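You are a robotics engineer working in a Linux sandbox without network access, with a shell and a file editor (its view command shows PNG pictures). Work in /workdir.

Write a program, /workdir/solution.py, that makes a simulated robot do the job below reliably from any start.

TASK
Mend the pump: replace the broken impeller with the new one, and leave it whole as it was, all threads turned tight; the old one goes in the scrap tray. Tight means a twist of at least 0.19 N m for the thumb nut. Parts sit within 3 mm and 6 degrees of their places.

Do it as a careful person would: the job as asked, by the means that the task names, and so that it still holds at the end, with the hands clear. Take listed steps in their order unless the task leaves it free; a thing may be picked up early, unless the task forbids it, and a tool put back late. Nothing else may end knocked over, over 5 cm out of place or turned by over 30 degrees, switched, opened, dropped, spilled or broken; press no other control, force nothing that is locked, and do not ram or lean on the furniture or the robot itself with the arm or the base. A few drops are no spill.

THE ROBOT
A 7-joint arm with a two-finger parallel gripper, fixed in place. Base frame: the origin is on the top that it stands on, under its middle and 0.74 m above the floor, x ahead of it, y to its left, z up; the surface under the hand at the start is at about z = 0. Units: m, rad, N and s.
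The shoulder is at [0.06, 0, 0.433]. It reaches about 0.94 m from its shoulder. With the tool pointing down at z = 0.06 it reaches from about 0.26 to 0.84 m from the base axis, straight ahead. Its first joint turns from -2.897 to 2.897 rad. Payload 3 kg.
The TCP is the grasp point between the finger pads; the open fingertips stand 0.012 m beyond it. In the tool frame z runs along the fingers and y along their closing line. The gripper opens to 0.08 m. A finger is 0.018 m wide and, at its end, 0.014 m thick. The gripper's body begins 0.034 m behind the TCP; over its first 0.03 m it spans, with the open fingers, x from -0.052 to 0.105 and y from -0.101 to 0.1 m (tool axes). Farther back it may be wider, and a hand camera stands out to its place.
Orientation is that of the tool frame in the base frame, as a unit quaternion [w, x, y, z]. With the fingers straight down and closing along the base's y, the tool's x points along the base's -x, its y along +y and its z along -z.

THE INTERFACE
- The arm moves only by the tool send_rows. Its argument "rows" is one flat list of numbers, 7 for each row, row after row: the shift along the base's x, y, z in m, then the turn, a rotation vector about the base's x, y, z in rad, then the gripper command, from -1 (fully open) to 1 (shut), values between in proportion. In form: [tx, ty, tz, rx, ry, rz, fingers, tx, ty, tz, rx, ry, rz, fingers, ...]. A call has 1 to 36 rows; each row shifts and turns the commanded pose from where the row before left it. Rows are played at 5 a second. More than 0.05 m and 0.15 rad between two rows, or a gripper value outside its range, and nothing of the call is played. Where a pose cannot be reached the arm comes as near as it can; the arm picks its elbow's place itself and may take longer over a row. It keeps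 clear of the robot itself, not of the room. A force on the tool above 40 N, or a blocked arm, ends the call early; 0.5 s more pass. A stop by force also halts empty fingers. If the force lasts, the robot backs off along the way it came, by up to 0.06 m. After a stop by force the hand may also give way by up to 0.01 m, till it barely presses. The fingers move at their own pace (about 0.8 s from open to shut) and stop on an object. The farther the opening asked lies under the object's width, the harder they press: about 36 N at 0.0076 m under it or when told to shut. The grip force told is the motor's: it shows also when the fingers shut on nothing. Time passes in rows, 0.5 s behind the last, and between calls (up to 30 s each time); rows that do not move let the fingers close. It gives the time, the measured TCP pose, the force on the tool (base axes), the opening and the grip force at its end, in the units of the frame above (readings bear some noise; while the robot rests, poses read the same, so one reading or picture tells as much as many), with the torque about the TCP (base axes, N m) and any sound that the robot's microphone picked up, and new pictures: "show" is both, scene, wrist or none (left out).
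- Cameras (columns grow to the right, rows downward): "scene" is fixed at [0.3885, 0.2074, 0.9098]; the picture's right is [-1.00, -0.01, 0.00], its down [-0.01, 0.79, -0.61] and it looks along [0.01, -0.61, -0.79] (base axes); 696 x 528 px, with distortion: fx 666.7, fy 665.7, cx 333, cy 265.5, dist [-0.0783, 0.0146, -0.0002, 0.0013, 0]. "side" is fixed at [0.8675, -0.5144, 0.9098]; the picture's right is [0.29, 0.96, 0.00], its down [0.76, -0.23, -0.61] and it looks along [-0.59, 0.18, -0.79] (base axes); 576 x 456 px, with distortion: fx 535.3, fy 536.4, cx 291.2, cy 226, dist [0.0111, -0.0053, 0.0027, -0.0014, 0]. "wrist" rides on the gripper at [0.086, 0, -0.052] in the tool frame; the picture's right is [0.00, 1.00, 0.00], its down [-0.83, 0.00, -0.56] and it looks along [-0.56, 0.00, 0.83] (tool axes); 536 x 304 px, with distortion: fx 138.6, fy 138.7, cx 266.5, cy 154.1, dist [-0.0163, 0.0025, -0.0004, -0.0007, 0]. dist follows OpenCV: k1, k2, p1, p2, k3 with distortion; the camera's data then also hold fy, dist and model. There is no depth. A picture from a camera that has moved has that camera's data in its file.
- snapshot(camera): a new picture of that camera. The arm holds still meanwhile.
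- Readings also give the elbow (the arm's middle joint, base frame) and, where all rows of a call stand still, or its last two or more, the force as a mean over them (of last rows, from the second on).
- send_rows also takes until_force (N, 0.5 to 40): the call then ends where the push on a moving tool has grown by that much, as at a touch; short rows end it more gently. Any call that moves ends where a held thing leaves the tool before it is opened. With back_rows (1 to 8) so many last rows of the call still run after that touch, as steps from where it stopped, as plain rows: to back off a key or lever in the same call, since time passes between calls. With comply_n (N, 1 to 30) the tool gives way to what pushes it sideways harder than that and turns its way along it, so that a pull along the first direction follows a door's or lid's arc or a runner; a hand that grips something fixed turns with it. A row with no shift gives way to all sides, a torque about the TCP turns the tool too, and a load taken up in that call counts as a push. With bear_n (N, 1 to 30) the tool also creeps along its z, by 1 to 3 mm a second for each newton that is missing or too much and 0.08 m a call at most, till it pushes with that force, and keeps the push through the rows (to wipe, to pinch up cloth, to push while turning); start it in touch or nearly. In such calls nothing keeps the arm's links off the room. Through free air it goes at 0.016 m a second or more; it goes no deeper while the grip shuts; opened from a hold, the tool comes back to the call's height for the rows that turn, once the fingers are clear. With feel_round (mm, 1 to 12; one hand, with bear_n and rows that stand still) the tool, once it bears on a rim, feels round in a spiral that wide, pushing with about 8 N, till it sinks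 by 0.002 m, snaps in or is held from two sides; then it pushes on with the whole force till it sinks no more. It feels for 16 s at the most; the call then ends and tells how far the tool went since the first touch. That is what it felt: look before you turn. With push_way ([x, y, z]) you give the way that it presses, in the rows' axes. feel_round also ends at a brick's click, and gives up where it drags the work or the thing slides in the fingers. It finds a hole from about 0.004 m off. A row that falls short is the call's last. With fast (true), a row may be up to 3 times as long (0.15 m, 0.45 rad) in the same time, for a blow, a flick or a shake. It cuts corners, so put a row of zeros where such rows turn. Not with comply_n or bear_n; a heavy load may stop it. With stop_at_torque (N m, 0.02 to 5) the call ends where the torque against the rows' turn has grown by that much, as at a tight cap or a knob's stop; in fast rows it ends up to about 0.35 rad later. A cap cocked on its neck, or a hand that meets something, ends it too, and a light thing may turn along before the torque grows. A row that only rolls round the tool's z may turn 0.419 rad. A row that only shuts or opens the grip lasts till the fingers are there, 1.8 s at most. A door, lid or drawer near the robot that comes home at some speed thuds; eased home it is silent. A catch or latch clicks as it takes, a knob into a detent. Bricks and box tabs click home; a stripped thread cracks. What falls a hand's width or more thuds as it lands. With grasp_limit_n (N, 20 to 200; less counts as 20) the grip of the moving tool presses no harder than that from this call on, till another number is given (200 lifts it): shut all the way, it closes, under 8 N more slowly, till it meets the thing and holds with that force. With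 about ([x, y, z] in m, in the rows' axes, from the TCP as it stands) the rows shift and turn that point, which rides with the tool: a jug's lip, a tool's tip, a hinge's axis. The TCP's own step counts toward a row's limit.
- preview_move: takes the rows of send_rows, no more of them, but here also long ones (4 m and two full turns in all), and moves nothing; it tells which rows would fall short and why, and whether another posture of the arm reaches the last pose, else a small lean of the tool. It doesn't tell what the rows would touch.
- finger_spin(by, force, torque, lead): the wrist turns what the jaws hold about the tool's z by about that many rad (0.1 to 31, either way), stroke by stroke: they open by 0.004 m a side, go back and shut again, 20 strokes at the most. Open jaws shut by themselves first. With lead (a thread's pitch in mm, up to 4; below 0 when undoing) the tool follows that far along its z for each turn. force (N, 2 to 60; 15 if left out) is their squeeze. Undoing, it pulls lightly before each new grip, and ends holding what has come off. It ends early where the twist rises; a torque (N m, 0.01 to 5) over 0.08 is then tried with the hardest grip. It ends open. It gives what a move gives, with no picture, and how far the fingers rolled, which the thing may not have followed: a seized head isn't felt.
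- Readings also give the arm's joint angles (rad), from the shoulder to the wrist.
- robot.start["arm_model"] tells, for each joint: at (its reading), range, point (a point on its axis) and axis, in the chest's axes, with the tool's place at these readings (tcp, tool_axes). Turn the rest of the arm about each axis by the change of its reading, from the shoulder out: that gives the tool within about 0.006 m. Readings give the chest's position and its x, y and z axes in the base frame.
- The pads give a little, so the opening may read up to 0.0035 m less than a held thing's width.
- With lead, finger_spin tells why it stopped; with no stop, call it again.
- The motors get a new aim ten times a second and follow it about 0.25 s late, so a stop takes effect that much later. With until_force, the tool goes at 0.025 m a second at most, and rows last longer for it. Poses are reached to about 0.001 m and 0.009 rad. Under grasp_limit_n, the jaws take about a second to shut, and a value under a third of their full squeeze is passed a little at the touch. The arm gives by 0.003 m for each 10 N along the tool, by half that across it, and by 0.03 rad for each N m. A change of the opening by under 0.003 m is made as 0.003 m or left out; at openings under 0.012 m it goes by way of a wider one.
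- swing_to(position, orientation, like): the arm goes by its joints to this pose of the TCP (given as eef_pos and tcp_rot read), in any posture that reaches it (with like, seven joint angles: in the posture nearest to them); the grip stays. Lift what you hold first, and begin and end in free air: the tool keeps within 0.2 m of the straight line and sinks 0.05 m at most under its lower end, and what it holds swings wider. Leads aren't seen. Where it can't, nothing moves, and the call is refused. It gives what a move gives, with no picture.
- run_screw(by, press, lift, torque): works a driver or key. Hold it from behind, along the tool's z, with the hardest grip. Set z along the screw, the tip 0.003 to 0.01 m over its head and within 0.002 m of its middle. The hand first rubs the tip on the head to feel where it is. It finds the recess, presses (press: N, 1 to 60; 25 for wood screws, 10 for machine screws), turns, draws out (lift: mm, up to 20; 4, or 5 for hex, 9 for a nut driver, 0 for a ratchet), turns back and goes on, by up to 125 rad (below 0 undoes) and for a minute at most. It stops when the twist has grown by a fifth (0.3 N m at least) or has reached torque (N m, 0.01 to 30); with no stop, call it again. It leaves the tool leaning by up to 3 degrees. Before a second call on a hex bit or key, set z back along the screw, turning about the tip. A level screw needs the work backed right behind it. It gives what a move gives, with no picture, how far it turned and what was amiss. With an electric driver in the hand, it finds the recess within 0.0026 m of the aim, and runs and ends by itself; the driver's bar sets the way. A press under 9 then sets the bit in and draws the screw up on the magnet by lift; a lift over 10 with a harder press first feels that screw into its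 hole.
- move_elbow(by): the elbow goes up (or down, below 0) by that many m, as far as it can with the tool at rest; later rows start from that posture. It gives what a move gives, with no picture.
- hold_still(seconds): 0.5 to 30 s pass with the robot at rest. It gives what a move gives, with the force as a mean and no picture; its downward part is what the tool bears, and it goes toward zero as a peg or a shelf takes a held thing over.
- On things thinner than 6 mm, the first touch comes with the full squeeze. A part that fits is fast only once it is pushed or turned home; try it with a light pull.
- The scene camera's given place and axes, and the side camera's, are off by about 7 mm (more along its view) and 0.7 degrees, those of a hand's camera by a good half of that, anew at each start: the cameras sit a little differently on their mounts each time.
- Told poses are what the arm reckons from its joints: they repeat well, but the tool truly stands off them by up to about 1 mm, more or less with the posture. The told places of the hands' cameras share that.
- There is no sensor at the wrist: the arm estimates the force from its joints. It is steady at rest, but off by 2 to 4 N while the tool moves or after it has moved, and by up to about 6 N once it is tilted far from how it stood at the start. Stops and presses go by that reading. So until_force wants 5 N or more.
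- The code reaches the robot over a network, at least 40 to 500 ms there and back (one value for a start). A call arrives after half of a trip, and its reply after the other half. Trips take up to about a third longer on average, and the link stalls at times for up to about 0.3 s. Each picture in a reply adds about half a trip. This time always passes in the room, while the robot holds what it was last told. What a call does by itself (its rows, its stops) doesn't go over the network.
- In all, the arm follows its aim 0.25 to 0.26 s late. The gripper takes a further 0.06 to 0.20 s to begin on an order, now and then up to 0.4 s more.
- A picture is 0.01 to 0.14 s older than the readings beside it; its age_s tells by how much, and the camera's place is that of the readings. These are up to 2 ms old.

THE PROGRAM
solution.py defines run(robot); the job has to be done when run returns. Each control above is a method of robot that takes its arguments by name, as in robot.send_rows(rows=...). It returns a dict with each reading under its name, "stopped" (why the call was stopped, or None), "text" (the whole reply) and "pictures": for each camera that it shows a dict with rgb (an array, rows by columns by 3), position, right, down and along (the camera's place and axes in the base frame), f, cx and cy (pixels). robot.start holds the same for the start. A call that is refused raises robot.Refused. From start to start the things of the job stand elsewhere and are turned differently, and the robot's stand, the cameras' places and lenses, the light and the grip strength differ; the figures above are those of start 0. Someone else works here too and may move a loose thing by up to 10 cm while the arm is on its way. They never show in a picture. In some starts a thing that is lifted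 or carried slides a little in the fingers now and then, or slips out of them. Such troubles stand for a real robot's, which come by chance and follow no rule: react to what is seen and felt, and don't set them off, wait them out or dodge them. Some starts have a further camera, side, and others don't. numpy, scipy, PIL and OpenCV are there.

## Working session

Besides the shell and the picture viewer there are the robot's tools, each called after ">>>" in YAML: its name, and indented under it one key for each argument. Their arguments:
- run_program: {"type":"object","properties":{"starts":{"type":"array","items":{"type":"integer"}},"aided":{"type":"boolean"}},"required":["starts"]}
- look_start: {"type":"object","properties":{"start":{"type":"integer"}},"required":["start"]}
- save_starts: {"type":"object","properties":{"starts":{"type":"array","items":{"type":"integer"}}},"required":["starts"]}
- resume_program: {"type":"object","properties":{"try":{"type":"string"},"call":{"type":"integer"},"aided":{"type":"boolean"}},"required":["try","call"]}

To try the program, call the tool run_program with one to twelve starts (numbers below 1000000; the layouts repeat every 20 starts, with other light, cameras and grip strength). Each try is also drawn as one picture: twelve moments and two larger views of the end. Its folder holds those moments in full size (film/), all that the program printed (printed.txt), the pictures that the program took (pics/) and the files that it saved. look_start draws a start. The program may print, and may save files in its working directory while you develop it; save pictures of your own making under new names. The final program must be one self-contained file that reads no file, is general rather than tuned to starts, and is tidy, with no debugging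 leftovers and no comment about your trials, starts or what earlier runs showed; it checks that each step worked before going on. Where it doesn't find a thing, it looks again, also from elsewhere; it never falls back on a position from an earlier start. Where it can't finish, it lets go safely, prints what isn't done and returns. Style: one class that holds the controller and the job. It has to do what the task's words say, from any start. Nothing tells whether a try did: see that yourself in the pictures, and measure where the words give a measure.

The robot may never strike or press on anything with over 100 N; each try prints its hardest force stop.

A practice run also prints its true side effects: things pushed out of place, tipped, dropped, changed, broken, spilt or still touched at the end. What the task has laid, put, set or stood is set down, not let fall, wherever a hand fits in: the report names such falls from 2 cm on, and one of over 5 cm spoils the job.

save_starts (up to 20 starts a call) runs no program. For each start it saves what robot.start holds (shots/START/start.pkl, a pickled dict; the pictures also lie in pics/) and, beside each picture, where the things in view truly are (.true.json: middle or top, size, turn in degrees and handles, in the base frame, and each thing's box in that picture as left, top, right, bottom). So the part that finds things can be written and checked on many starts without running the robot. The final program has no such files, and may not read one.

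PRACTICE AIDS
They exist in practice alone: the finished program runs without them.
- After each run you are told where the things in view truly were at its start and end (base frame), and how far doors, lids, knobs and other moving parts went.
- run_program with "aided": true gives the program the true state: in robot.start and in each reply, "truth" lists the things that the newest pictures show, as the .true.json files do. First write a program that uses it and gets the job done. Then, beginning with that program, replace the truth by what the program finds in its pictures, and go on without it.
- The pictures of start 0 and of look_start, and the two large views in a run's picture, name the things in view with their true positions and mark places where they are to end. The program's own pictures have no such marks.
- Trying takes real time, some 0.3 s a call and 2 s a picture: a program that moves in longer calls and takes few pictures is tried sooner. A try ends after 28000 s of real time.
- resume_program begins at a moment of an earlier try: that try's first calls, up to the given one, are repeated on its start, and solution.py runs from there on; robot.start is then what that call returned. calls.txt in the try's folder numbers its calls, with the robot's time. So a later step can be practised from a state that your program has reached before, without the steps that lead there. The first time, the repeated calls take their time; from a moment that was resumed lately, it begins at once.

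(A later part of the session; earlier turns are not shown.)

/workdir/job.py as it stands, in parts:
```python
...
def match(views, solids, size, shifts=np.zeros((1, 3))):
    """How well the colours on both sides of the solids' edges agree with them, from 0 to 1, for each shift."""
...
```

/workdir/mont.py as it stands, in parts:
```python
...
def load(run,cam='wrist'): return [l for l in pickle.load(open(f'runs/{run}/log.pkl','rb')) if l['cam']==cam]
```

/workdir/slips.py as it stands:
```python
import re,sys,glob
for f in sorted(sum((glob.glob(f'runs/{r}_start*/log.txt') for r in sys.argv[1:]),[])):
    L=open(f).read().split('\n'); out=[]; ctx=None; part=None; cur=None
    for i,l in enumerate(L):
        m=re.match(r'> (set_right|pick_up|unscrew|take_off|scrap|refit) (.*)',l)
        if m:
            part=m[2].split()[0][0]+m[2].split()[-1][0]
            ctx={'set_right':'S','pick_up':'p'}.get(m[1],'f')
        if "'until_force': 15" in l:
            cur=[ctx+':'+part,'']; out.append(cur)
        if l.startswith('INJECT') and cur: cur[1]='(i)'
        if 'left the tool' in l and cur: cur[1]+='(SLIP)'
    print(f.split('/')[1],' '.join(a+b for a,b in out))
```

```bash
cd /workdir; cat t11.py; cat t12.py; ls runs/022_start43/snaps | grep state | tr '\n' ' '; tail -1 runs/022_start43/log.txt | cut -c1-400
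```

```text
from t10 import *
def plan(i):
    d=D[i]; S,m,part=setup(d); t0=time.process_time()
    m.note(part,np.load(f"v/pose_{d['run']}_{d['call']}.npy")); PumpMender.stance=property(lambda s: np.array([.4,0,.2,3.5,0]))
    m.robot.preview_move=lambda **k: dict(text='')
    m.opening=min(part.width+.024,.08)
    head=f"{i} {d['run'][4:]}/{d['call']} {d['msg'][:36]:36}"
    if part.fitted: return head+' fitted'
    if np.allclose(part.pose[2],(0,0,1,0)) and m.ranked(m.grips(part),part): return None
    try: stance,width,sq=m.best_pinch(part)
    except RuntimeError as e: return head+' NO PLAN'
    m.opening=min(width+.014,.08); c=m.clearance([back(stance,l) for l in (0,.02,.05)],part)
    tilt,pitch=landing(part,np.linalg.inv(tool_pose(stance))@part.pose); h=apply(np.linalg.inv(part.pose),stance[:3])
    return head+f" {'' if sq else 'ROUGH'} pick {np.degrees(stance[4]):.0f} roll {np.degrees(stance[3]-bearing(stance)):.0f} z={stance[2]*1e3:.0f} h={h[2]*1e3:.0f} w={width*1e3:.0f} c={c*1e3:.0f} -> {np.degrees(pitch):.0f} tilt {np.degrees(tilt):.0f}  t {time.process_time()-t0:.0f}"
if __name__=='__main__':
    idx=[int(a) for a in sys.argv[1:]] or range(len(D))
    with Pool(2) as p:
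        for r in p.imap(plan,idx):
            if r: print(r,flush=True)
from t10 import *
ims=[]
for i in map(int,sys.argv[1:]):
    d=D[i]; S,m,part=setup(d); m.note(part,np.load(f"v/pose_{d['run']}_{d['call']}.npy"))
    im=np.full((500,500,3),255,np.uint8); c=part.pose[:2,3]
    for sol,col in ((m.around(part),(0,0,0)),(moved(part.pose,part.solids),(255,0,0))):
        for rings,_,_ in sol:
            h=cv2.convexHull(((rings.reshape(-1,3)[:,:2]-c)*(1000,-1000)+250).astype(np.int32)); cv2.polylines(im,[h],True,col,1)
    cv2.putText(im,f"{i} {d['name']} r={np.linalg.norm(c-SHOULDER[:2]):.2f} b={np.degrees(bearing(c)):.0f}",(2,14),0,.5,(0,0,255),1); ims.append(im)
mont(ims,4,'v/a.png')
state105.pkl state160.pkl state176.pkl state192.pkl state208.pkl state219.pkl state221.pkl state247.pkl state25.pkl state258.pkl state259.pkl state268.pkl state270.pkl state281.pkl state283.pkl state294.pkl state296.pkl state307.pkl state309.pkl state320.pkl state322.pkl state333.pkl state335.pkl state346.pkl state348.pkl state359.pkl state361.pkl state372.pkl state374.pkl state385.pkl state387.pkl state398.pkl state74.pkl state76.pkl state87.pkl END [('pump', '(0.3585,0.4888,0.0000,-134.7)'), ('scrap tray', '(0.1038,0.3223,0.0000,33.5)'), ('leaflet', '(0.6348,0.2741,0.0000,-142.0)'), ('thumb nut', None), ('thumb nut', '(0.2970,0.6392,0.0000,0.0)'), ('housing', '(0.3592,0.4895,0.0611,-134.7)'), ('broken impeller', '(0.1054,0.3302,0.0050,3.6)'), ('new impeller', '(0.3581,0.4895,0.0643,-44.6)')] cpu 720.568517619
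```

View /workdir/runs/022_start43/film/11_1097s.png

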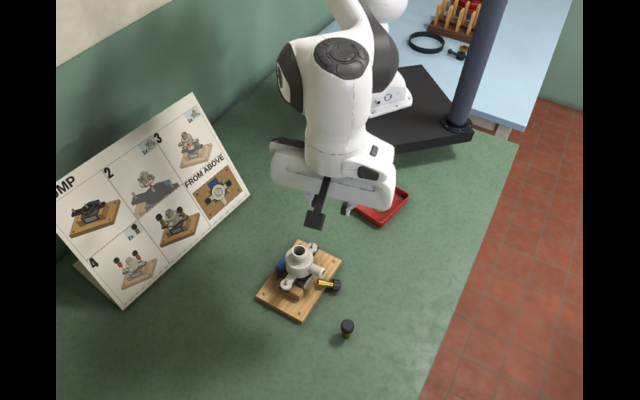

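```bash
cd /workdir; cat > moves.py <<'E'
# truth changes of things between snaps, away from the hand
import sys,glob,pickle,numpy as np,re
for run in sys.argv[1:]:
    fs=sorted((int(re.findall(r'(\d+)\.pkl',f)[0]),f) for f in glob.glob(f'runs/{run}/snaps/[0-9]*.pkl'))
    ev={}
    n=0
    for l in open(f'runs/{run}/log.txt'):
        m=re.match(r'#(\d+)',l)
        if m: n=int(m[1])
        if l.startswith('INJECT') or 'left the tool' in l: ev[n]='DROP'
    last={}; print('==',run,'drops at',list(ev))
    for n,f in fs:
        s=pickle.load(open(f,'rb'))
        for t in s['truth'] or []:
            k=t.get('id',t['name']); c=np.array(t['centre'])
            if t['name']=='thumb nut':
                ks=[k for k in last if k.startswith('nut')]
                both=[u for u in s['truth'] if u['name']=='thumb nut']
                if len(both)<2: continue
                if len(ks)==2:
                    d=lambda a,b: np.linalg.norm(last['nut0'][1]-a['centre'])**.5+np.linalg.norm(last['nut1'][1]-b['centre'])**.5
                    if d(*both)>d(*both[::-1]): both=both[::-1]
                k='nut%d'%[u is t for u in both].index(True)
            near=s['held'] is not None and np.linalg.norm(c-s['p'])<.05
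            if k in last and not near and not last[k][3] and (np.linalg.norm(c-last[k][1])>.008 or abs(t['tilt']-last[k][2])>10):
                print('  ',k,last[k][0],'->',n,last[k][1],last[k][2],'->',c,t['tilt'])
            last[k]=(n,c,t['tilt'],near)
E
python moves.py 022_start29 022_start50 022_start53 022_start56 022_start57 022_start48 022_start54
```

```text
== 022_start29 drops at [130, 162, 189, 245, 270, 385, 455, 501]Traceback (most recent call last):
  File "/workdir/moves.py", line 15, in <module>
    k=t.get('id',t['name']); c=np.array(t['centre'])
                                        ~^^^^^^^^^^
KeyError: 'centre'
```

```bash
cd /workdir; sed -i "s/for t in s\['truth'\] or \[\]:/for t in [u for u in s['truth'] or [] if 'centre' in u and 'tilt' in u]:/" moves.py; python moves.py 022_start29 022_start50 022_start53 022_start56 022_start57 022_start48 022_start54; for s in 29 50 53 56 57 48; do echo $s; grep -B12 "^! pick_up.*not where it was\|^! confirm" runs/022_start$s/log.txt | grep "^#.*snap\|^!\|settle\|refine" | tail -n 8 | cut -c1-150; done
```

```text
== 022_start29 drops at [130, 162, 189, 245, 270, 385, 455, 501]
   nut1 135 -> 138 [ 0.524 -0.388  0.025] 0 -> [ 0.473 -0.379  0.028] 152
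   nut1 138 -> 140 [ 0.473 -0.379  0.028] 152 -> [ 0.482 -0.369  0.025] 180
   nut1 176 -> 184 [ 0.585 -0.525  0.011] 84 -> [ 0.598 -0.502  0.053] 129
   nut1 184 -> 185 [ 0.598 -0.502  0.053] 129 -> [ 0.608 -0.479  0.034] 177
   nut1 185 -> 186 [ 0.608 -0.479  0.034] 177 -> [ 0.611 -0.483  0.027] 167
   nut1 186 -> 187 [ 0.611 -0.483  0.027] 167 -> [ 0.603 -0.482  0.027] 171
   pump housing 383 -> 390 [ 0.488 -0.254  0.03 ] 0 -> [ 0.462 -0.345  0.03 ] 0
   nut0 494 -> 505 [ 0.449 -0.338  0.011] 84 -> [ 0.464 -0.368  0.011] 84
== 022_start50 drops at [74, 182, 203, 228, 253, 277, 317, 414]
   nut0 269 -> 281 [ 0.519 -0.448  0.012] 84 -> [ 0.65  -0.316  0.011] 84
   nut1 412 -> 419 [ 0.525 -0.392  0.025] 0 -> [ 0.522 -0.372  0.012] 84
   nut0 518 -> 520 [ 0.44  -0.32   0.025] 0 -> [ 0.504 -0.256  0.014] 83
== 022_start53 drops at [175, 223, 302]
   new impeller 173 -> 180 [ 0.348 -0.521  0.013] 0 -> [ 0.385 -0.52   0.013] 124
   nut0 198 -> 207 [ 0.477 -0.281  0.025] 0 -> [ 0.468 -0.183  0.011] 84
   new impeller 221 -> 229 [ 0.564 -0.267  0.013] 0 -> [ 0.558 -0.276  0.013] 124
   new impeller 300 -> 308 [ 0.568 -0.255  0.013] 0 -> [ 0.599 -0.25   0.014] 114
== 022_start56 drops at [192, 241, 311, 388]
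   pump housing 190 -> 197 [ 0.334 -0.622  0.03 ] 0 -> [ 0.303 -0.377  0.042] 90
   nut1 190 -> 197 [ 0.309 -0.387  0.025] 0 -> [ 0.348 -0.343  0.012] 84
   pump housing 239 -> 246 [ 0.316 -0.607  0.03 ] 0 -> [ 0.308 -0.619  0.03 ] 0
   nut1 309 -> 316 [ 0.306 -0.384  0.025] 0 -> [ 0.308 -0.404  0.011] 84
   nut1 386 -> 393 [ 0.311 -0.388  0.025] 0 -> [-0.066 -0.443  0.011] 84
== 022_start57 drops at [74, 164, 205, 283, 304]
   nut1 164 -> 169 [0.551 0.001 0.025] 0 -> [0.565 0.005 0.011] 84
   new impeller 281 -> 288 [ 0.349 -0.206  0.013] 0 -> [ 0.395 -0.165  0.013] 0
   new impeller 302 -> 309 [ 0.395 -0.165  0.013] 0 -> [ 0.489 -0.059  0.013] 124
== 022_start48 drops at [74, 154, 195, 214, 302]
   broken impeller 209 -> 219 [ 0.311 -0.467  0.077] 0 -> [ 0.118 -0.343  0.017] 0
   pump housing 300 -> 307 [ 0.544 -0.484  0.03 ] 0 -> [ 0.5   -0.499  0.03 ] 0
== 022_start54 drops at [73, 209, 282, 304, 341]
   new impeller 302 -> 309 [ 0.508 -0.009  0.013] 0 -> [ 0.476 -0.158  0.076] 12
   new impeller 339 -> 346 [ 0.542 -0.02   0.013] 0 -> [ 0.495 -0.056  0.013] 124
29
#415 snap wrist
      refine 0.38 [ 0.8 -1.1 -0.2] (0.3833,-0.4680,0.0598,134.9) tilt 0
#417 snap wrist
      settle 2 ['0.01(0.5284,-0.4020,0.0000,0.0)']
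! pick_up thumb nut the thumb nut is not where it was
50
#518 snap wrist
      refine 0.63 [ 0.5  0.4 -1.1] (0.3439,-0.4275,0.0649,0.0) tilt 0
#520 snap wrist
      settle 2 ['0.01(0.4601,-0.3393,0.0000,0.0)']
! pick_up thumb nut the thumb nut is not where it was
53
#452 snap wrist
      refine 0.64 [ 0.3 -0.  -0.3] (0.3795,-0.3932,0.0657,0.0) tilt 1
#454 snap wrist
      settle 2 ['0.01(0.4566,-0.2997,0.0000,0.0)']
! pick_up thumb nut the thumb nut is not where it was
56
#271 snap wrist
      refine 0.36 [ 0.2 -0.3 -0.4] (0.1711,-0.4671,0.0599,135.0) tilt 0
#273 snap wrist
      settle 2 ['0.02(0.3272,-0.3681,0.0000,0.0)']
! pick_up thumb nut the thumb nut is not where it was
57
      refine 0.26 [-2.8 -1.4 -3.1] (0.2800,-0.1027,0.0113,-52.2) tilt 7
      refine 0.29 [-3.2 -0.1 -4.2] (0.2797,-0.1013,0.0101,-32.5) tilt 8
! confirm broken impeller the broken impeller is not as it was put
#406 snap wrist
      refine 0.41 [-0.9  0.3 -0.6] (0.5490,-0.1601,0.0598,-180.0) tilt 0
#408 snap wrist
      settle 2 ['0.11(0.5699,0.0081,0.0000,0.0)']
! pick_up thumb nut the thumb nut is not where it was
48
#223 snap wrist
#225 snap wrist
#227 snap wrist
#229 snap wrist
      settle 4 ['0.08(0.1210,-0.3446,0.0000,169.1)']
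! pick_up broken impeller the broken impeller is not where it was
```

```bash
cd /workdir; grep -A6 "^#517 " runs/022_start50/log.txt | cut -c1-250; grep "^#519 " runs/022_start50/log.txt | cut -c1-250; echo; awk '/^#196 /,/^#208 /' runs/022_start53/log.txt | grep -v "  fit\|reaches\|= 0" | cut -c1-200; echo; grep -B32 -A30 "^! confirm" runs/022_start57/log.txt | grep -v "  fit" | cut -c1-200; grep -n "^ *51[789]\|^ *520" runs/022_start50/calls.txt | cut -c1-200
```

```text
#517 send4  t=1057.3 p=[0.343, -0.4265, 0.1584] y=207 pi=0 q=[-0.3  2.3 -1.7] F=[1.0, -1.2, 0.3] Tz=-0.14 gap=0.0346 
> confirm thumb nut
#518 snap wrist
      refine 0.63 [ 0.5  0.4 -1.1] (0.3439,-0.4275,0.0649,0.0) tilt 0
> tighten thumb nut
> refit thumb nut
> pick_up thumb nut
#519 send7  t=1061.0 p=[0.4405, -0.319, 0.0936] y=210 pi=0 q=[-0.2  2.3 -1.5] F=[-0.1, -1.2, 0.8] Tz=-0.04 gap=0.0486 

#196 snap scene
      true in hand [10.  1. 10.] tilt 124
#197 snap wrist
      true in hand [10.  1. 10.] tilt 124
#198 snap side
      true in hand [10.  1. 10.] tilt 124
      = 1.0
#200 send23  t=408.7 p=[0.5581, -0.2616, 0.0428] y=205 pi=50 q=[ 0.4  1.4 -0.3] F=[-0.9, 2.1, -0.6] Tz=0.19 gap=0.0389 
#201 send1  t=409.8 p=[0.5573, -0.2614, 0.0344] y=205 pi=50 q=[ 0.3  1.4 -0.3] F=[-2.1, 2.2, -1.1] Tz=0.36 gap=0.0389 
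#202 send7 {'until_force': 6} t=412.1 p=[0.5573, -0.2621, 0.0202] y=205 pi=50 q=[ 0.3  1.4 -0.3] F=[-0.7, 0.2, 0.3] Tz=0.08 gap=0.0386 stopped in row 7: the force on the tool changed by as much as was
#203 send2 {'until_force': 6} t=413.6 p=[0.5575, -0.2619, 0.0179] y=205 pi=50 q=[ 0.3  1.3 -0.3] F=[-2.4, 1.9, 0.4] Tz=0.29 gap=0.0389 stopped in row 2: the force on the tool changed by as much as was
#204 send1  t=415.0 p=[0.5569, -0.2613, 0.0179] y=205 pi=50 q=[ 0.3  1.3 -0.3] F=[-1.4, 1.8, 0.1] Tz=0.23 gap=0.0548 
#205 send4  t=416.6 p=[0.5878, -0.247, 0.0467] y=205 pi=50 q=[ 0.3  1.3 -0.3] F=[-0.1, 2.2, 0.5] Tz=0.08 gap=0.0548 
> hunt new impeller
#206 send8  t=419.2 p=[0.5875, -0.2472, 0.2006] y=205 pi=50 q=[ 0.4  1.4 -0.4] F=[-0.3, 1.7, 0.0] Tz=-0.07 gap=0.0548 
#207 snap scene
#208 snap wrist

      settle 1 ['0.52(0.2757,-0.0976,0.0000,170.4)']
> feel_in_hand 
#254 snap wrist
      true in hand [-1.  0. 14.] tilt 14
      in_hand [-1.   0.  27.7] [ 0.01 -0.   -1.  ]
#255 send3  t=487.8 p=[0.2826, -0.1006, 0.0723] y=199 pi=-0 q=[-0.5  2.9  0.1] F=[1.3, 1.0, 0.0] Tz=-0.05 gap=0.0133 
#256 snap wrist
      true in hand [-1. -0. 15.] tilt 5
      settle 1 ['0.54(0.2760,-0.0974,0.0000,170.6)']
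#257 send1  t=489.0 p=[0.2824, -0.1014, 0.0432] y=199 pi=1 q=[-0.5  2.9 -0. ] F=[1.9, -0.4, 0.2] Tz=0.01 gap=0.0133 
#258 send7 {'until_force': 6} t=490.9 p=[0.2823, -0.1014, 0.0421] y=199 pi=1 q=[-0.5  2.9 -0. ] F=[2.2, -0.7, 1.0] Tz=0.11 gap=0.0133 
#259 send1  t=491.9 p=[0.2823, -0.1014, 0.0421] y=199 pi=1 q=[-0.5  2.9 -0. ] F=[2.2, -0.8, 1.1] Tz=0.11 gap=0.0291 
#260 send4  t=493.5 p=[0.2826, -0.1014, 0.0875] y=199 pi=1 q=[-0.1  2.9  0. ] F=[2.5, -1.3, -0.5] Tz=-0.2 gap=0.0291 
> confirm broken impeller
#261 snap wrist
      refine 0.47 [-0.3  0.7 -9.5] (0.2826,-0.1005,0.0048,174.3) tilt 0
      refine 0.41 [-0.4  0.7 -9.2] (0.2825,-0.1005,0.0052,-176.0) tilt 1
      refine 0.27 [-2.9 -0.3 -4.2] (0.2800,-0.1016,0.0101,-137.8) tilt 8
      refine 0.28 [-2.9 -0.8 -4.1] (0.2800,-0.1021,0.0103,-108.9) tilt 8
      refine 0.29 [-2.8 -0.1 -4.4] (0.2801,-0.1013,0.0100,-98.7) tilt 7
      refine 0.25 [-2.9 -0.1 -3.9] (0.2800,-0.1014,0.0105,-80.1) tilt 7
      refine 0.26 [-2.8 -1.4 -3.1] (0.2800,-0.1027,0.0113,-52.2) tilt 7
      refine 0.29 [-3.2 -0.1 -4.2] (0.2797,-0.1013,0.0101,-32.5) tilt 8
! confirm broken impeller the broken impeller is not as it was put
! scrap broken impeller the broken impeller is not as it was put
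> back_off 
#262 send1  t=495.1 p=[0.2826, -0.1013, 0.0874] y=199 pi=0 q=[-0.1  2.9  0. ] F=[2.5, -1.3, -0.5] Tz=-0.2 gap=0.0291 
#263 send4  t=496.4 p=[0.2821, -0.1007, 0.1596] y=199 pi=-0 q=[ 0.8  3.  -0.8] F=[1.2, -1.2, -1.0] Tz=-0.06 gap=0.0291 
> scrap broken impeller
> hunt broken impeller
#264 send3  t=497.7 p=[0.2826, -0.1005, 0.2005] y=199 pi=0 q=[ 0.8  3.  -1. ] F=[0.8, -2.4, -0.9] Tz=-0.38 gap=0.0291 
#265 snap scene
#266 snap wrist
#267 snap side
      clumps [(0.25, [0.288, -0.091, 0.012]), (0.14, [0.518, -0.111, 0.096]), (0.14, [0.488, -0.211, 0.024])]
> examine broken impeller
#268 send24  t=505.7 p=[0.2893, -0.0914, 0.0718] y=64 pi=-0 q=[2.8 2.8 0.3] F=[1.3, -1.3, 0.6] Tz=-0.07 gap=0.08 
#269 snap wrist
#270 send8  t=509.0 p=[0.2888, -0.0901, 0.3402] y=64 pi=-0 q=[0.7 3.  1.1] F=[2.4, -1.6, -0.7] Tz=-0.24 gap=0.08 
#271 send18  t=513.3 p=[0.2869, -0.0932, 0.3399] y=184 pi=0 q=[ 0.3  3.  -0.6] F=[2.1, 0.3, -0.7] Tz=-0.07 gap=0.08 
#272 send8  t=515.5 p=[0.2873, -0.0916, 0.0725] y=184 pi=-0 q=[-0.3  3.  -0.1] F=[1.5, -2.1, 1.6] Tz=-0.17 gap=0.08 
#273 snap wrist
#274 send19  t=520.4 p=[0.2876, -0.0913, 0.0724] y=305 pi=0 q=[-0.7  2.8 -1.4] F=[1.3, -1.3, -0.2] Tz=-0.26 gap=0.08 
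#275 snap wrist
      clumps [(0.28, [0.288, -0.091, 0.012]), (0.14, [0.343, -0.131, 0.024]), (0.13, [0.258, -0.151, 0.024])]
      tumbled 0.43 (0.2827,-0.1003,0.0044,174.6) tilt 0
      truth [('new impeller', [0.349, -0.206, 0.013], 0), ('broken impeller', [0.284, -0.1, 0.017], 0)]
> refit new impeller
> pick_up new impeller
#276 send10  t=537.4 p=[0.3448, -0.2072, 0.0739] y=249 pi=0 q=[-0.1  2.7 -1. ] F=[2.0, -1.0, 1.0] Tz=-0.16 gap=0.0384 
#277 snap wrist
      settle 5 ['0.54(0.3480,-0.2060,0.0000,8.0)']
#278 send2  t=539.1 p=[0.3478, -0.2062, 0.0738] y=248 pi=0 q=[-0.1  2.7 -1. ] F=[-0.2, -2.1, 0.5] Tz=-0.24 gap=0.0384 
#279 send1  t=540.0 p=[0.3476, -0.2059, 0.0582] y=248 pi=-0 q=[-0.2  2.6 -1. ] F=[0.8, -0.8, -0.6] Tz=-0.13 gap=0.0384 
517:517 1057.3 s send_rows
518:518 1057.5 s snapshot
519:519 1061.0 s send_rows
520:520 1061.3 s snapshot
```

```bash
cd /workdir; grep "^#25[78] \|^#268 " runs/022_start57/log.txt | cut -c100-600; echo; for f in runs/02[02]_start*/log.txt; do awk -v f=$f '/^> scrap/{s=1} /^> (refit|back_off)/{s=0} s&&/until_force.: 6/{l=$0} s&&/^> confirm/{print f, l}' $f; done | sed 's/{[^}]*}//; s/ F=\[[^]]*\] Tz=[-0-9.]*//' | cut -c1-190
```

```text
=0.01 gap=0.0133 
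2.2, -0.7, 1.0] Tz=0.11 gap=0.0133 
0.07 gap=0.08 

runs/020_start20/log.txt #164 send3  t=327.7 p=[0.1167, -0.2223, 0.032] y=259 pi=0 q=[ 0.3  2.6 -0.7] gap=0.0139 stopped in row 2: the force on the tool changed by as much as was asked; the 
runs/020_start27/log.txt #172 send3  t=337.0 p=[0.2596, -0.1081, 0.0318] y=224 pi=-0 q=[0.3 2.7 0.7] gap=0.0134 stopped in row 2: the force on the tool changed by as much as was asked; the c
runs/020_start28/log.txt #164 send3  t=271.9 p=[0.1279, -0.3493, 0.0321] y=146 pi=0 q=[-0.2  2.6 -0.2] gap=0.0133 stopped in row 2: the force on the tool changed by as much as was asked; the
runs/020_start41/log.txt #171 send3  t=323.9 p=[0.4341, 0.1231, 0.0328] y=252 pi=-0 q=[-0.1  2.5 -0.4] gap=0.0133 stopped in row 3: the force on the tool changed by as much as was asked; the
runs/020_start42/log.txt #165 send3  t=275.2 p=[0.0026, -0.2814, 0.0325] y=123 pi=-0 q=[-0.4  2.8 -0.2] gap=0.0133 stopped in row 2: the force on the tool changed by as much as was asked; th
runs/020_start43/log.txt #164 send4  t=291.8 p=[0.1051, 0.332, 0.0325] y=424 pi=0 q=[ 0.5  2.5 -1.5] gap=0.0132 stopped in row 3: the force on the tool changed by as much as was asked; the c
runs/020_start44/log.txt #164 send3  t=277.4 p=[0.3632, -0.008, 0.032] y=227 pi=-1 q=[-0.3  2.8 -0.4] gap=0.0129 stopped in row 3: the force on the tool changed by as much as was asked; the 
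runs/020_start45/log.txt #170 send3  t=291.0 p=[0.0338, -0.2136, 0.0326] y=260 pi=0 q=[ 0.3  2.7 -1.1] gap=0.013 stopped in row 2: the force on the tool changed by as much as was asked; the 
runs/020_start46/log.txt #165 send3  t=268.0 p=[0.1883, -0.187, 0.0328] y=173 pi=0 q=[-0.2  3.  -0.6] gap=0.0132 stopped in row 2: the force on the tool changed by as much as was asked; the 
runs/020_start51/log.txt #165 send3  t=285.7 p=[0.1403, -0.2103, 0.0333] y=266 pi=1 q=[ 0.4  2.7 -0.9] gap=0.0132 stopped in row 2: the force on the tool changed by as much as was asked; the
runs/022_start29/log.txt #358 send3  t=698.3 p=[0.1763, -0.4047, 0.0325] y=151 pi=-0 q=[ 0.   2.5 -1.2] gap=0.0139 stopped in row 3: the force on the tool changed by as much as was asked; th
runs/022_start35/log.txt #255 send3  t=504.2 p=[0.2522, 0.2247, 0.0327] y=236 pi=-0 q=[ 0.4  2.8 -0.8] gap=0.0133 stopped in row 2: the force on the tool changed by as much as was asked; the
runs/022_start43/log.txt #189 send3  t=342.4 p=[0.1056, 0.3309, 0.0332] y=423 pi=0 q=[ 0.4  2.5 -1.4] gap=0.0132 stopped in row 2: the force on the tool changed by as much as was asked; the 
runs/022_start48/log.txt #275 send3  t=548.0 p=[0.1269, -0.3504, 0.0326] y=142 pi=0 q=[-0.2  2.5  0.3] gap=0.0139 stopped in row 2: the force on the tool changed by as much as was asked; the
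runs/022_start50/log.txt #364 send3  t=761.1 p=[0.2753, -0.1729, 0.0322] y=184 pi=-0 q=[ 0.4  2.8 -1.4] gap=0.0131 stopped in row 3: the force on the tool changed by as much as was asked; th
runs/022_start53/log.txt #164 send3  t=321.8 p=[0.3102, -0.2606, 0.0325] y=175 pi=0 q=[-0.2  2.6 -0.1] gap=0.0139 stopped in row 2: the force on the tool changed by as much as was asked; the
runs/022_start54/log.txt #269 send3  t=474.8 p=[0.2612, -0.2032, 0.0322] y=180 pi=0 q=[ 0.3  2.8 -1.2] gap=0.0133 stopped in row 2: the force on the tool changed by as much as was asked; the
runs/022_start56/log.txt #165 send3  t=266.7 p=[0.0182, -0.3467, 0.0325] y=131 pi=0 q=[-0.2  2.6 -0.2] gap=0.0132 stopped in row 2: the force on the tool changed by as much as was asked; the
runs/022_start57/log.txt #258 send7  t=490.9 p=[0.2823, -0.1014, 0.0421] y=199 pi=1 q=[-0.5  2.9 -0. ] gap=0.0133 
```

```bash
cd /workdir; grep "^#25[0-9] " runs/022_start57/log.txt | cut -c1-250; grep -B3 -A3 "^#258 " runs/022_start57/log.txt | cut -c1-200;  grep "^#1[56][0-9] send" runs/020_start46/log.txt | cut -c1-200; sed -n '255,260p' runs/022_start57/calls.txt
```

```text
#250 send1  t=480.1 p=[0.5487, -0.1603, 0.0916] y=210 pi=0 q=[ 0.3  2.2 -0.4] F=[0.7, -1.4, 1.1] Tz=-0.06 gap=0.0133 
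#251 send6 {'until_force': 15} t=481.9 p=[0.5488, -0.1603, 0.1218] y=210 pi=0 q=[ 0.3  2.3 -0.5] F=[0.8, -1.7, -2.1] Tz=-0.34 gap=0.0133 
#252 send15  t=485.7 p=[0.2783, -0.1019, 0.1111] y=201 pi=0 q=[ 0.3  3.  -0.4] F=[1.6, -0.2, 2.0] Tz=-0.09 gap=0.0133 
#253 snap wrist
#254 snap wrist
#255 send3  t=487.8 p=[0.2826, -0.1006, 0.0723] y=199 pi=-0 q=[-0.5  2.9  0.1] F=[1.3, 1.0, 0.0] Tz=-0.05 gap=0.0133 
#256 snap wrist
#257 send1  t=489.0 p=[0.2824, -0.1014, 0.0432] y=199 pi=1 q=[-0.5  2.9 -0. ] F=[1.9, -0.4, 0.2] Tz=0.01 gap=0.0133 
#258 send7 {'until_force': 6} t=490.9 p=[0.2823, -0.1014, 0.0421] y=199 pi=1 q=[-0.5  2.9 -0. ] F=[2.2, -0.7, 1.0] Tz=0.11 gap=0.0133 
#259 send1  t=491.9 p=[0.2823, -0.1014, 0.0421] y=199 pi=1 q=[-0.5  2.9 -0. ] F=[2.2, -0.8, 1.1] Tz=0.11 gap=0.0291 
      true in hand [-1. -0. 15.] tilt 5
      settle 1 ['0.54(0.2760,-0.0974,0.0000,170.6)']
#257 send1  t=489.0 p=[0.2824, -0.1014, 0.0432] y=199 pi=1 q=[-0.5  2.9 -0. ] F=[1.9, -0.4, 0.2] Tz=0.01 gap=0.0133 
#258 send7 {'until_force': 6} t=490.9 p=[0.2823, -0.1014, 0.0421] y=199 pi=1 q=[-0.5  2.9 -0. ] F=[2.2, -0.7, 1.0] Tz=0.11 gap=0.0133 
#259 send1  t=491.9 p=[0.2823, -0.1014, 0.0421] y=199 pi=1 q=[-0.5  2.9 -0. ] F=[2.2, -0.8, 1.1] Tz=0.11 gap=0.0291 
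#260 send4  t=493.5 p=[0.2826, -0.1014, 0.0875] y=199 pi=1 q=[-0.1  2.9  0. ] F=[2.5, -1.3, -0.5] Tz=-0.2 gap=0.0291 
> confirm broken impeller
#150 send1  t=247.1 p=[0.7106, -0.1104, 0.0321] y=223 pi=0 q=[ 0.3  1.6 -0.7] F=[0.0, 0.4, -0.6] Tz=0.13 gap=0.0736 
#151 send3  t=248.4 p=[0.71, -0.1101, 0.0775] y=223 pi=0 q=[ 0.3  1.7 -0.7] F=[1.4, -0.1, 0.5] Tz=0.15 gap=0.0736 
#153 send8  t=251.1 p=[0.4998, -0.1094, 0.1371] y=210 pi=-0 q=[ 0.2  2.5 -0.5] F=[1.5, 0.0, 0.0] Tz=0.16 gap=0.0291 
#154 send1  t=251.8 p=[0.4998, -0.1113, 0.1222] y=210 pi=0 q=[ 0.2  2.5 -0.5] F=[-0.2, 0.4, 0.0] Tz=0.2 gap=0.0291 
#155 send10 {'until_force': 6} t=254.4 p=[0.5004, -0.11, 0.0926] y=210 pi=0 q=[ 0.1  2.5 -0.4] F=[1.4, 1.4, 0.1] Tz=0.15 gap=0.0291 
#156 send1  t=255.6 p=[0.5004, -0.11, 0.0927] y=209 pi=0 q=[ 0.1  2.5 -0.4] F=[1.7, 1.4, 0.4] Tz=0.27 gap=0.0132 
#157 send7 {'until_force': 15} t=257.5 p=[0.5005, -0.11, 0.123] y=209 pi=0 q=[ 0.2  2.5 -0.5] F=[0.5, 1.0, -0.8] Tz=0.07 gap=0.0132 
#158 send18  t=262.0 p=[0.1876, -0.1855, 0.1123] y=176 pi=0 q=[ 0.2  3.  -0.7] F=[1.1, -0.1, -1.4] Tz=0.11 gap=0.0132 
#161 send3  t=263.9 p=[0.1914, -0.1891, 0.0731] y=173 pi=-0 q=[-0.1  3.  -0.5] F=[1.1, 0.9, 0.3] Tz=0.2 gap=0.0132 
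#163 send2  t=265.3 p=[0.189, -0.1875, 0.045] y=173 pi=0 q=[-0.2  3.  -0.6] F=[2.5, -0.7, 1.0] Tz=0.21 gap=0.0132 
#164 send7 {'until_force': 6} t=267.1 p=[0.1884, -0.1868, 0.0328] y=173 pi=0 q=[-0.2  3.  -0.6] F=[0.4, -0.3, 0.6] Tz=0.26 gap=0.0132 stopped in row 6: the force on the tool changed by as much as was 
#165 send3 {'until_force': 6} t=268.0 p=[0.1883, -0.187, 0.0328] y=173 pi=0 q=[-0.2  3.  -0.6] F=[1.7, 0.4, -0.1] Tz=0.26 gap=0.0132 stopped in row 2: the force on the tool changed by as much as was a
#166 send1  t=269.0 p=[0.1883, -0.187, 0.0327] y=173 pi=0 q=[-0.2  3.  -0.6] F=[1.4, 0.5, -0.2] Tz=0.26 gap=0.0291 
#167 send3  t=270.2 p=[0.1881, -0.1861, 0.0772] y=173 pi=0 q=[-0.1  3.  -0.6] F=[1.8, 0.0, -0.5] Tz=0.14 gap=0.0291 
#169 send12  t=274.6 p=[0.486, -0.2987, 0.0744] y=225 pi=0 q=[ 0.2  2.2 -1. ] F=[-0.1, 0.5, -0.2] Tz=0.14 gap=0.0381 
255 487.8 s send_rows
256 487.8 s snapshot
257 489.0 s send_rows
258 490.9 s send_rows
259 491.9 s send_rows
260 493.5 s send_rows
```

```bash
cd /workdir
cat > solution.py <<'E'
def run(robot):
    def say(tag,r): print(tag, r['eef_pos'], r['joint angles'], r['elbow'], [l for l in r['text'].split('\n') if not l.startswith(('time_s','eef_pos','tcp_rot','wrist_','finger_','joint ang','elbow','chest'))])
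    say('start',robot.start)
    say('down',robot.send_rows(rows=[0,0,-.0027,0,0,0,1]*7,until_force=6))
    say('still',robot.hold_still(seconds=1))
    say('down',robot.send_rows(rows=[0,0,-.0027,0,0,0,1]*4,until_force=6))
    say('up',robot.send_rows(rows=[0,0,.02,0,0,0,1]*2))
    say('elbow',robot.move_elbow(by=0.3))
    say('out',robot.send_rows(rows=[.02,-.008,0.005,0,0,0,1]*10))
    say('roll',robot.send_rows(rows=[0,0,0,0,0,.14,1]*18))
    say('elbow',robot.move_elbow(by=0.3))
    say('roll',robot.send_rows(rows=[0,0,0,0,0,-.14,1]*32))
    say('elbow',robot.move_elbow(by=0.3))
E
```

```text
(no output)
```

>>> resume_program:
  try: "runs/022_start57"
  call: 257
  aided: true

```text
start 57: the program ran to its end; ended at 513 s after 10 calls; force stops 0; side effects: dp worn is still touched; picture: runs/023_start57/film.png
truly, at the start (base frame, m): new impeller middle [0.349, -0.206, 0.013], turned 8.0 degrees; pump housing middle [0.55, -0.146, 0.09], turned 180.0 degrees; thumb nut middle [0.604, -0.16, 0.091], turned 180.0 degrees; thumb nut middle [0.496, -0.16, 0.091], turned 180.0 degrees; scrap top [0.278, -0.097, 0.004], turned -9.0 degrees; scrap tray middle [0.278, -0.097, 0.013], turned -9.0 degrees
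truly, at the end (base frame, m): new impeller middle [0.349, -0.206, 0.013], turned 8.0 degrees; pump housing middle [0.684, 0.041, 0.03], turned 43.0 degrees; thumb nut middle [0.458, -0.018, 0.025], turned 5.0 degrees; thumb nut middle [0.565, 0.005, 0.011], turned -54.0 degrees; broken impeller middle [0.482, -0.182, 0.117], turned 62.0 degrees; scrap top [0.278, -0.097, 0.004], turned -9.0 degrees; scrap tray middle [0.278, -0.097, 0.013], turned -9.0 degrees; leaflet middle [0.386, -0.459, 0.133], turned 174.0 degrees
start [0.2821, -0.1013, 0.0431] [0.056, 0.785, -0.539, 2.887, -0.723, -0.567, -0.049] [0.3349, -0.0271, 0.6071] ["joints allow a turn about the tool's z of: [0.0, -3.665]"]
down [0.2821, -0.1011, 0.0425] [0.056, 0.789, -0.538, 2.885, -0.719, -0.569, -0.047] [0.3357, -0.027, 0.6062] ["joints allow a turn about the tool's z of: [0.0, -3.665]"]
still [0.2821, -0.1011, 0.0425] [0.056, 0.789, -0.538, 2.885, -0.719, -0.569, -0.047] [0.3357, -0.027, 0.6062] ['mean force: [1.92, -1.12, 0.4]']
down [0.2821, -0.1011, 0.0425] [0.056, 0.789, -0.538, 2.885, -0.719, -0.569, -0.047] [0.3357, -0.027, 0.6062] ["joints allow a turn about the tool's z of: [0.0, -3.665]"]
up [0.2819, -0.1015, 0.0825] [0.051, 0.571, -0.609, 2.967, -0.808, -0.426, -0.059] [0.29, -0.0349, 0.662] ["joints allow a turn about the tool's z of: [3.84, -3.84]"]
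elbow [0.2823, -0.101, 0.0823] [-0.22, 0.48, -0.262, 3.026, -0.316, -0.361, -0.497] [0.2671, -0.0681, 0.676] ['out of reach, approached as far as the arm can: row 1']
out [0.4827, -0.1812, 0.132] [-0.569, 0.405, 0.127, 2.487, -0.23, 0.265, -0.569] [0.234, -0.099, 0.6909] ["joints allow a turn about the tool's z of: [3.665, -3.665]"]
roll [0.4823, -0.1813, 0.132] [-1.11, 0.504, 0.569, 2.445, -0.82, 0.36, -2.67] [0.1949, -0.172, 0.6759] ["joints allow a turn about the tool's z of: [6.109, -1.222]"]
elbow [0.4825, -0.1809, 0.1321] [-0.625, 0.408, 0.168, 2.498, -0.276, 0.241, -3.056] [0.23, -0.1062, 0.6908] ['out of reach, approached as far as the arm can: row 1']
roll [0.4827, -0.1809, 0.132] [0.363, 0.531, -0.634, 2.429, 0.873, 0.412, 0.586] [0.2801, 0.031, 0.6719] ["joints allow a turn about the tool's z of: [1.745, -5.585]"]
elbow [0.4824, -0.181, 0.1321] [-0.005, 0.431, -0.316, 2.473, 0.494, 0.293, 0.848] [0.263, -0.0269, 0.6871] ['out of reach, approached as far as the arm can: row 1']
```

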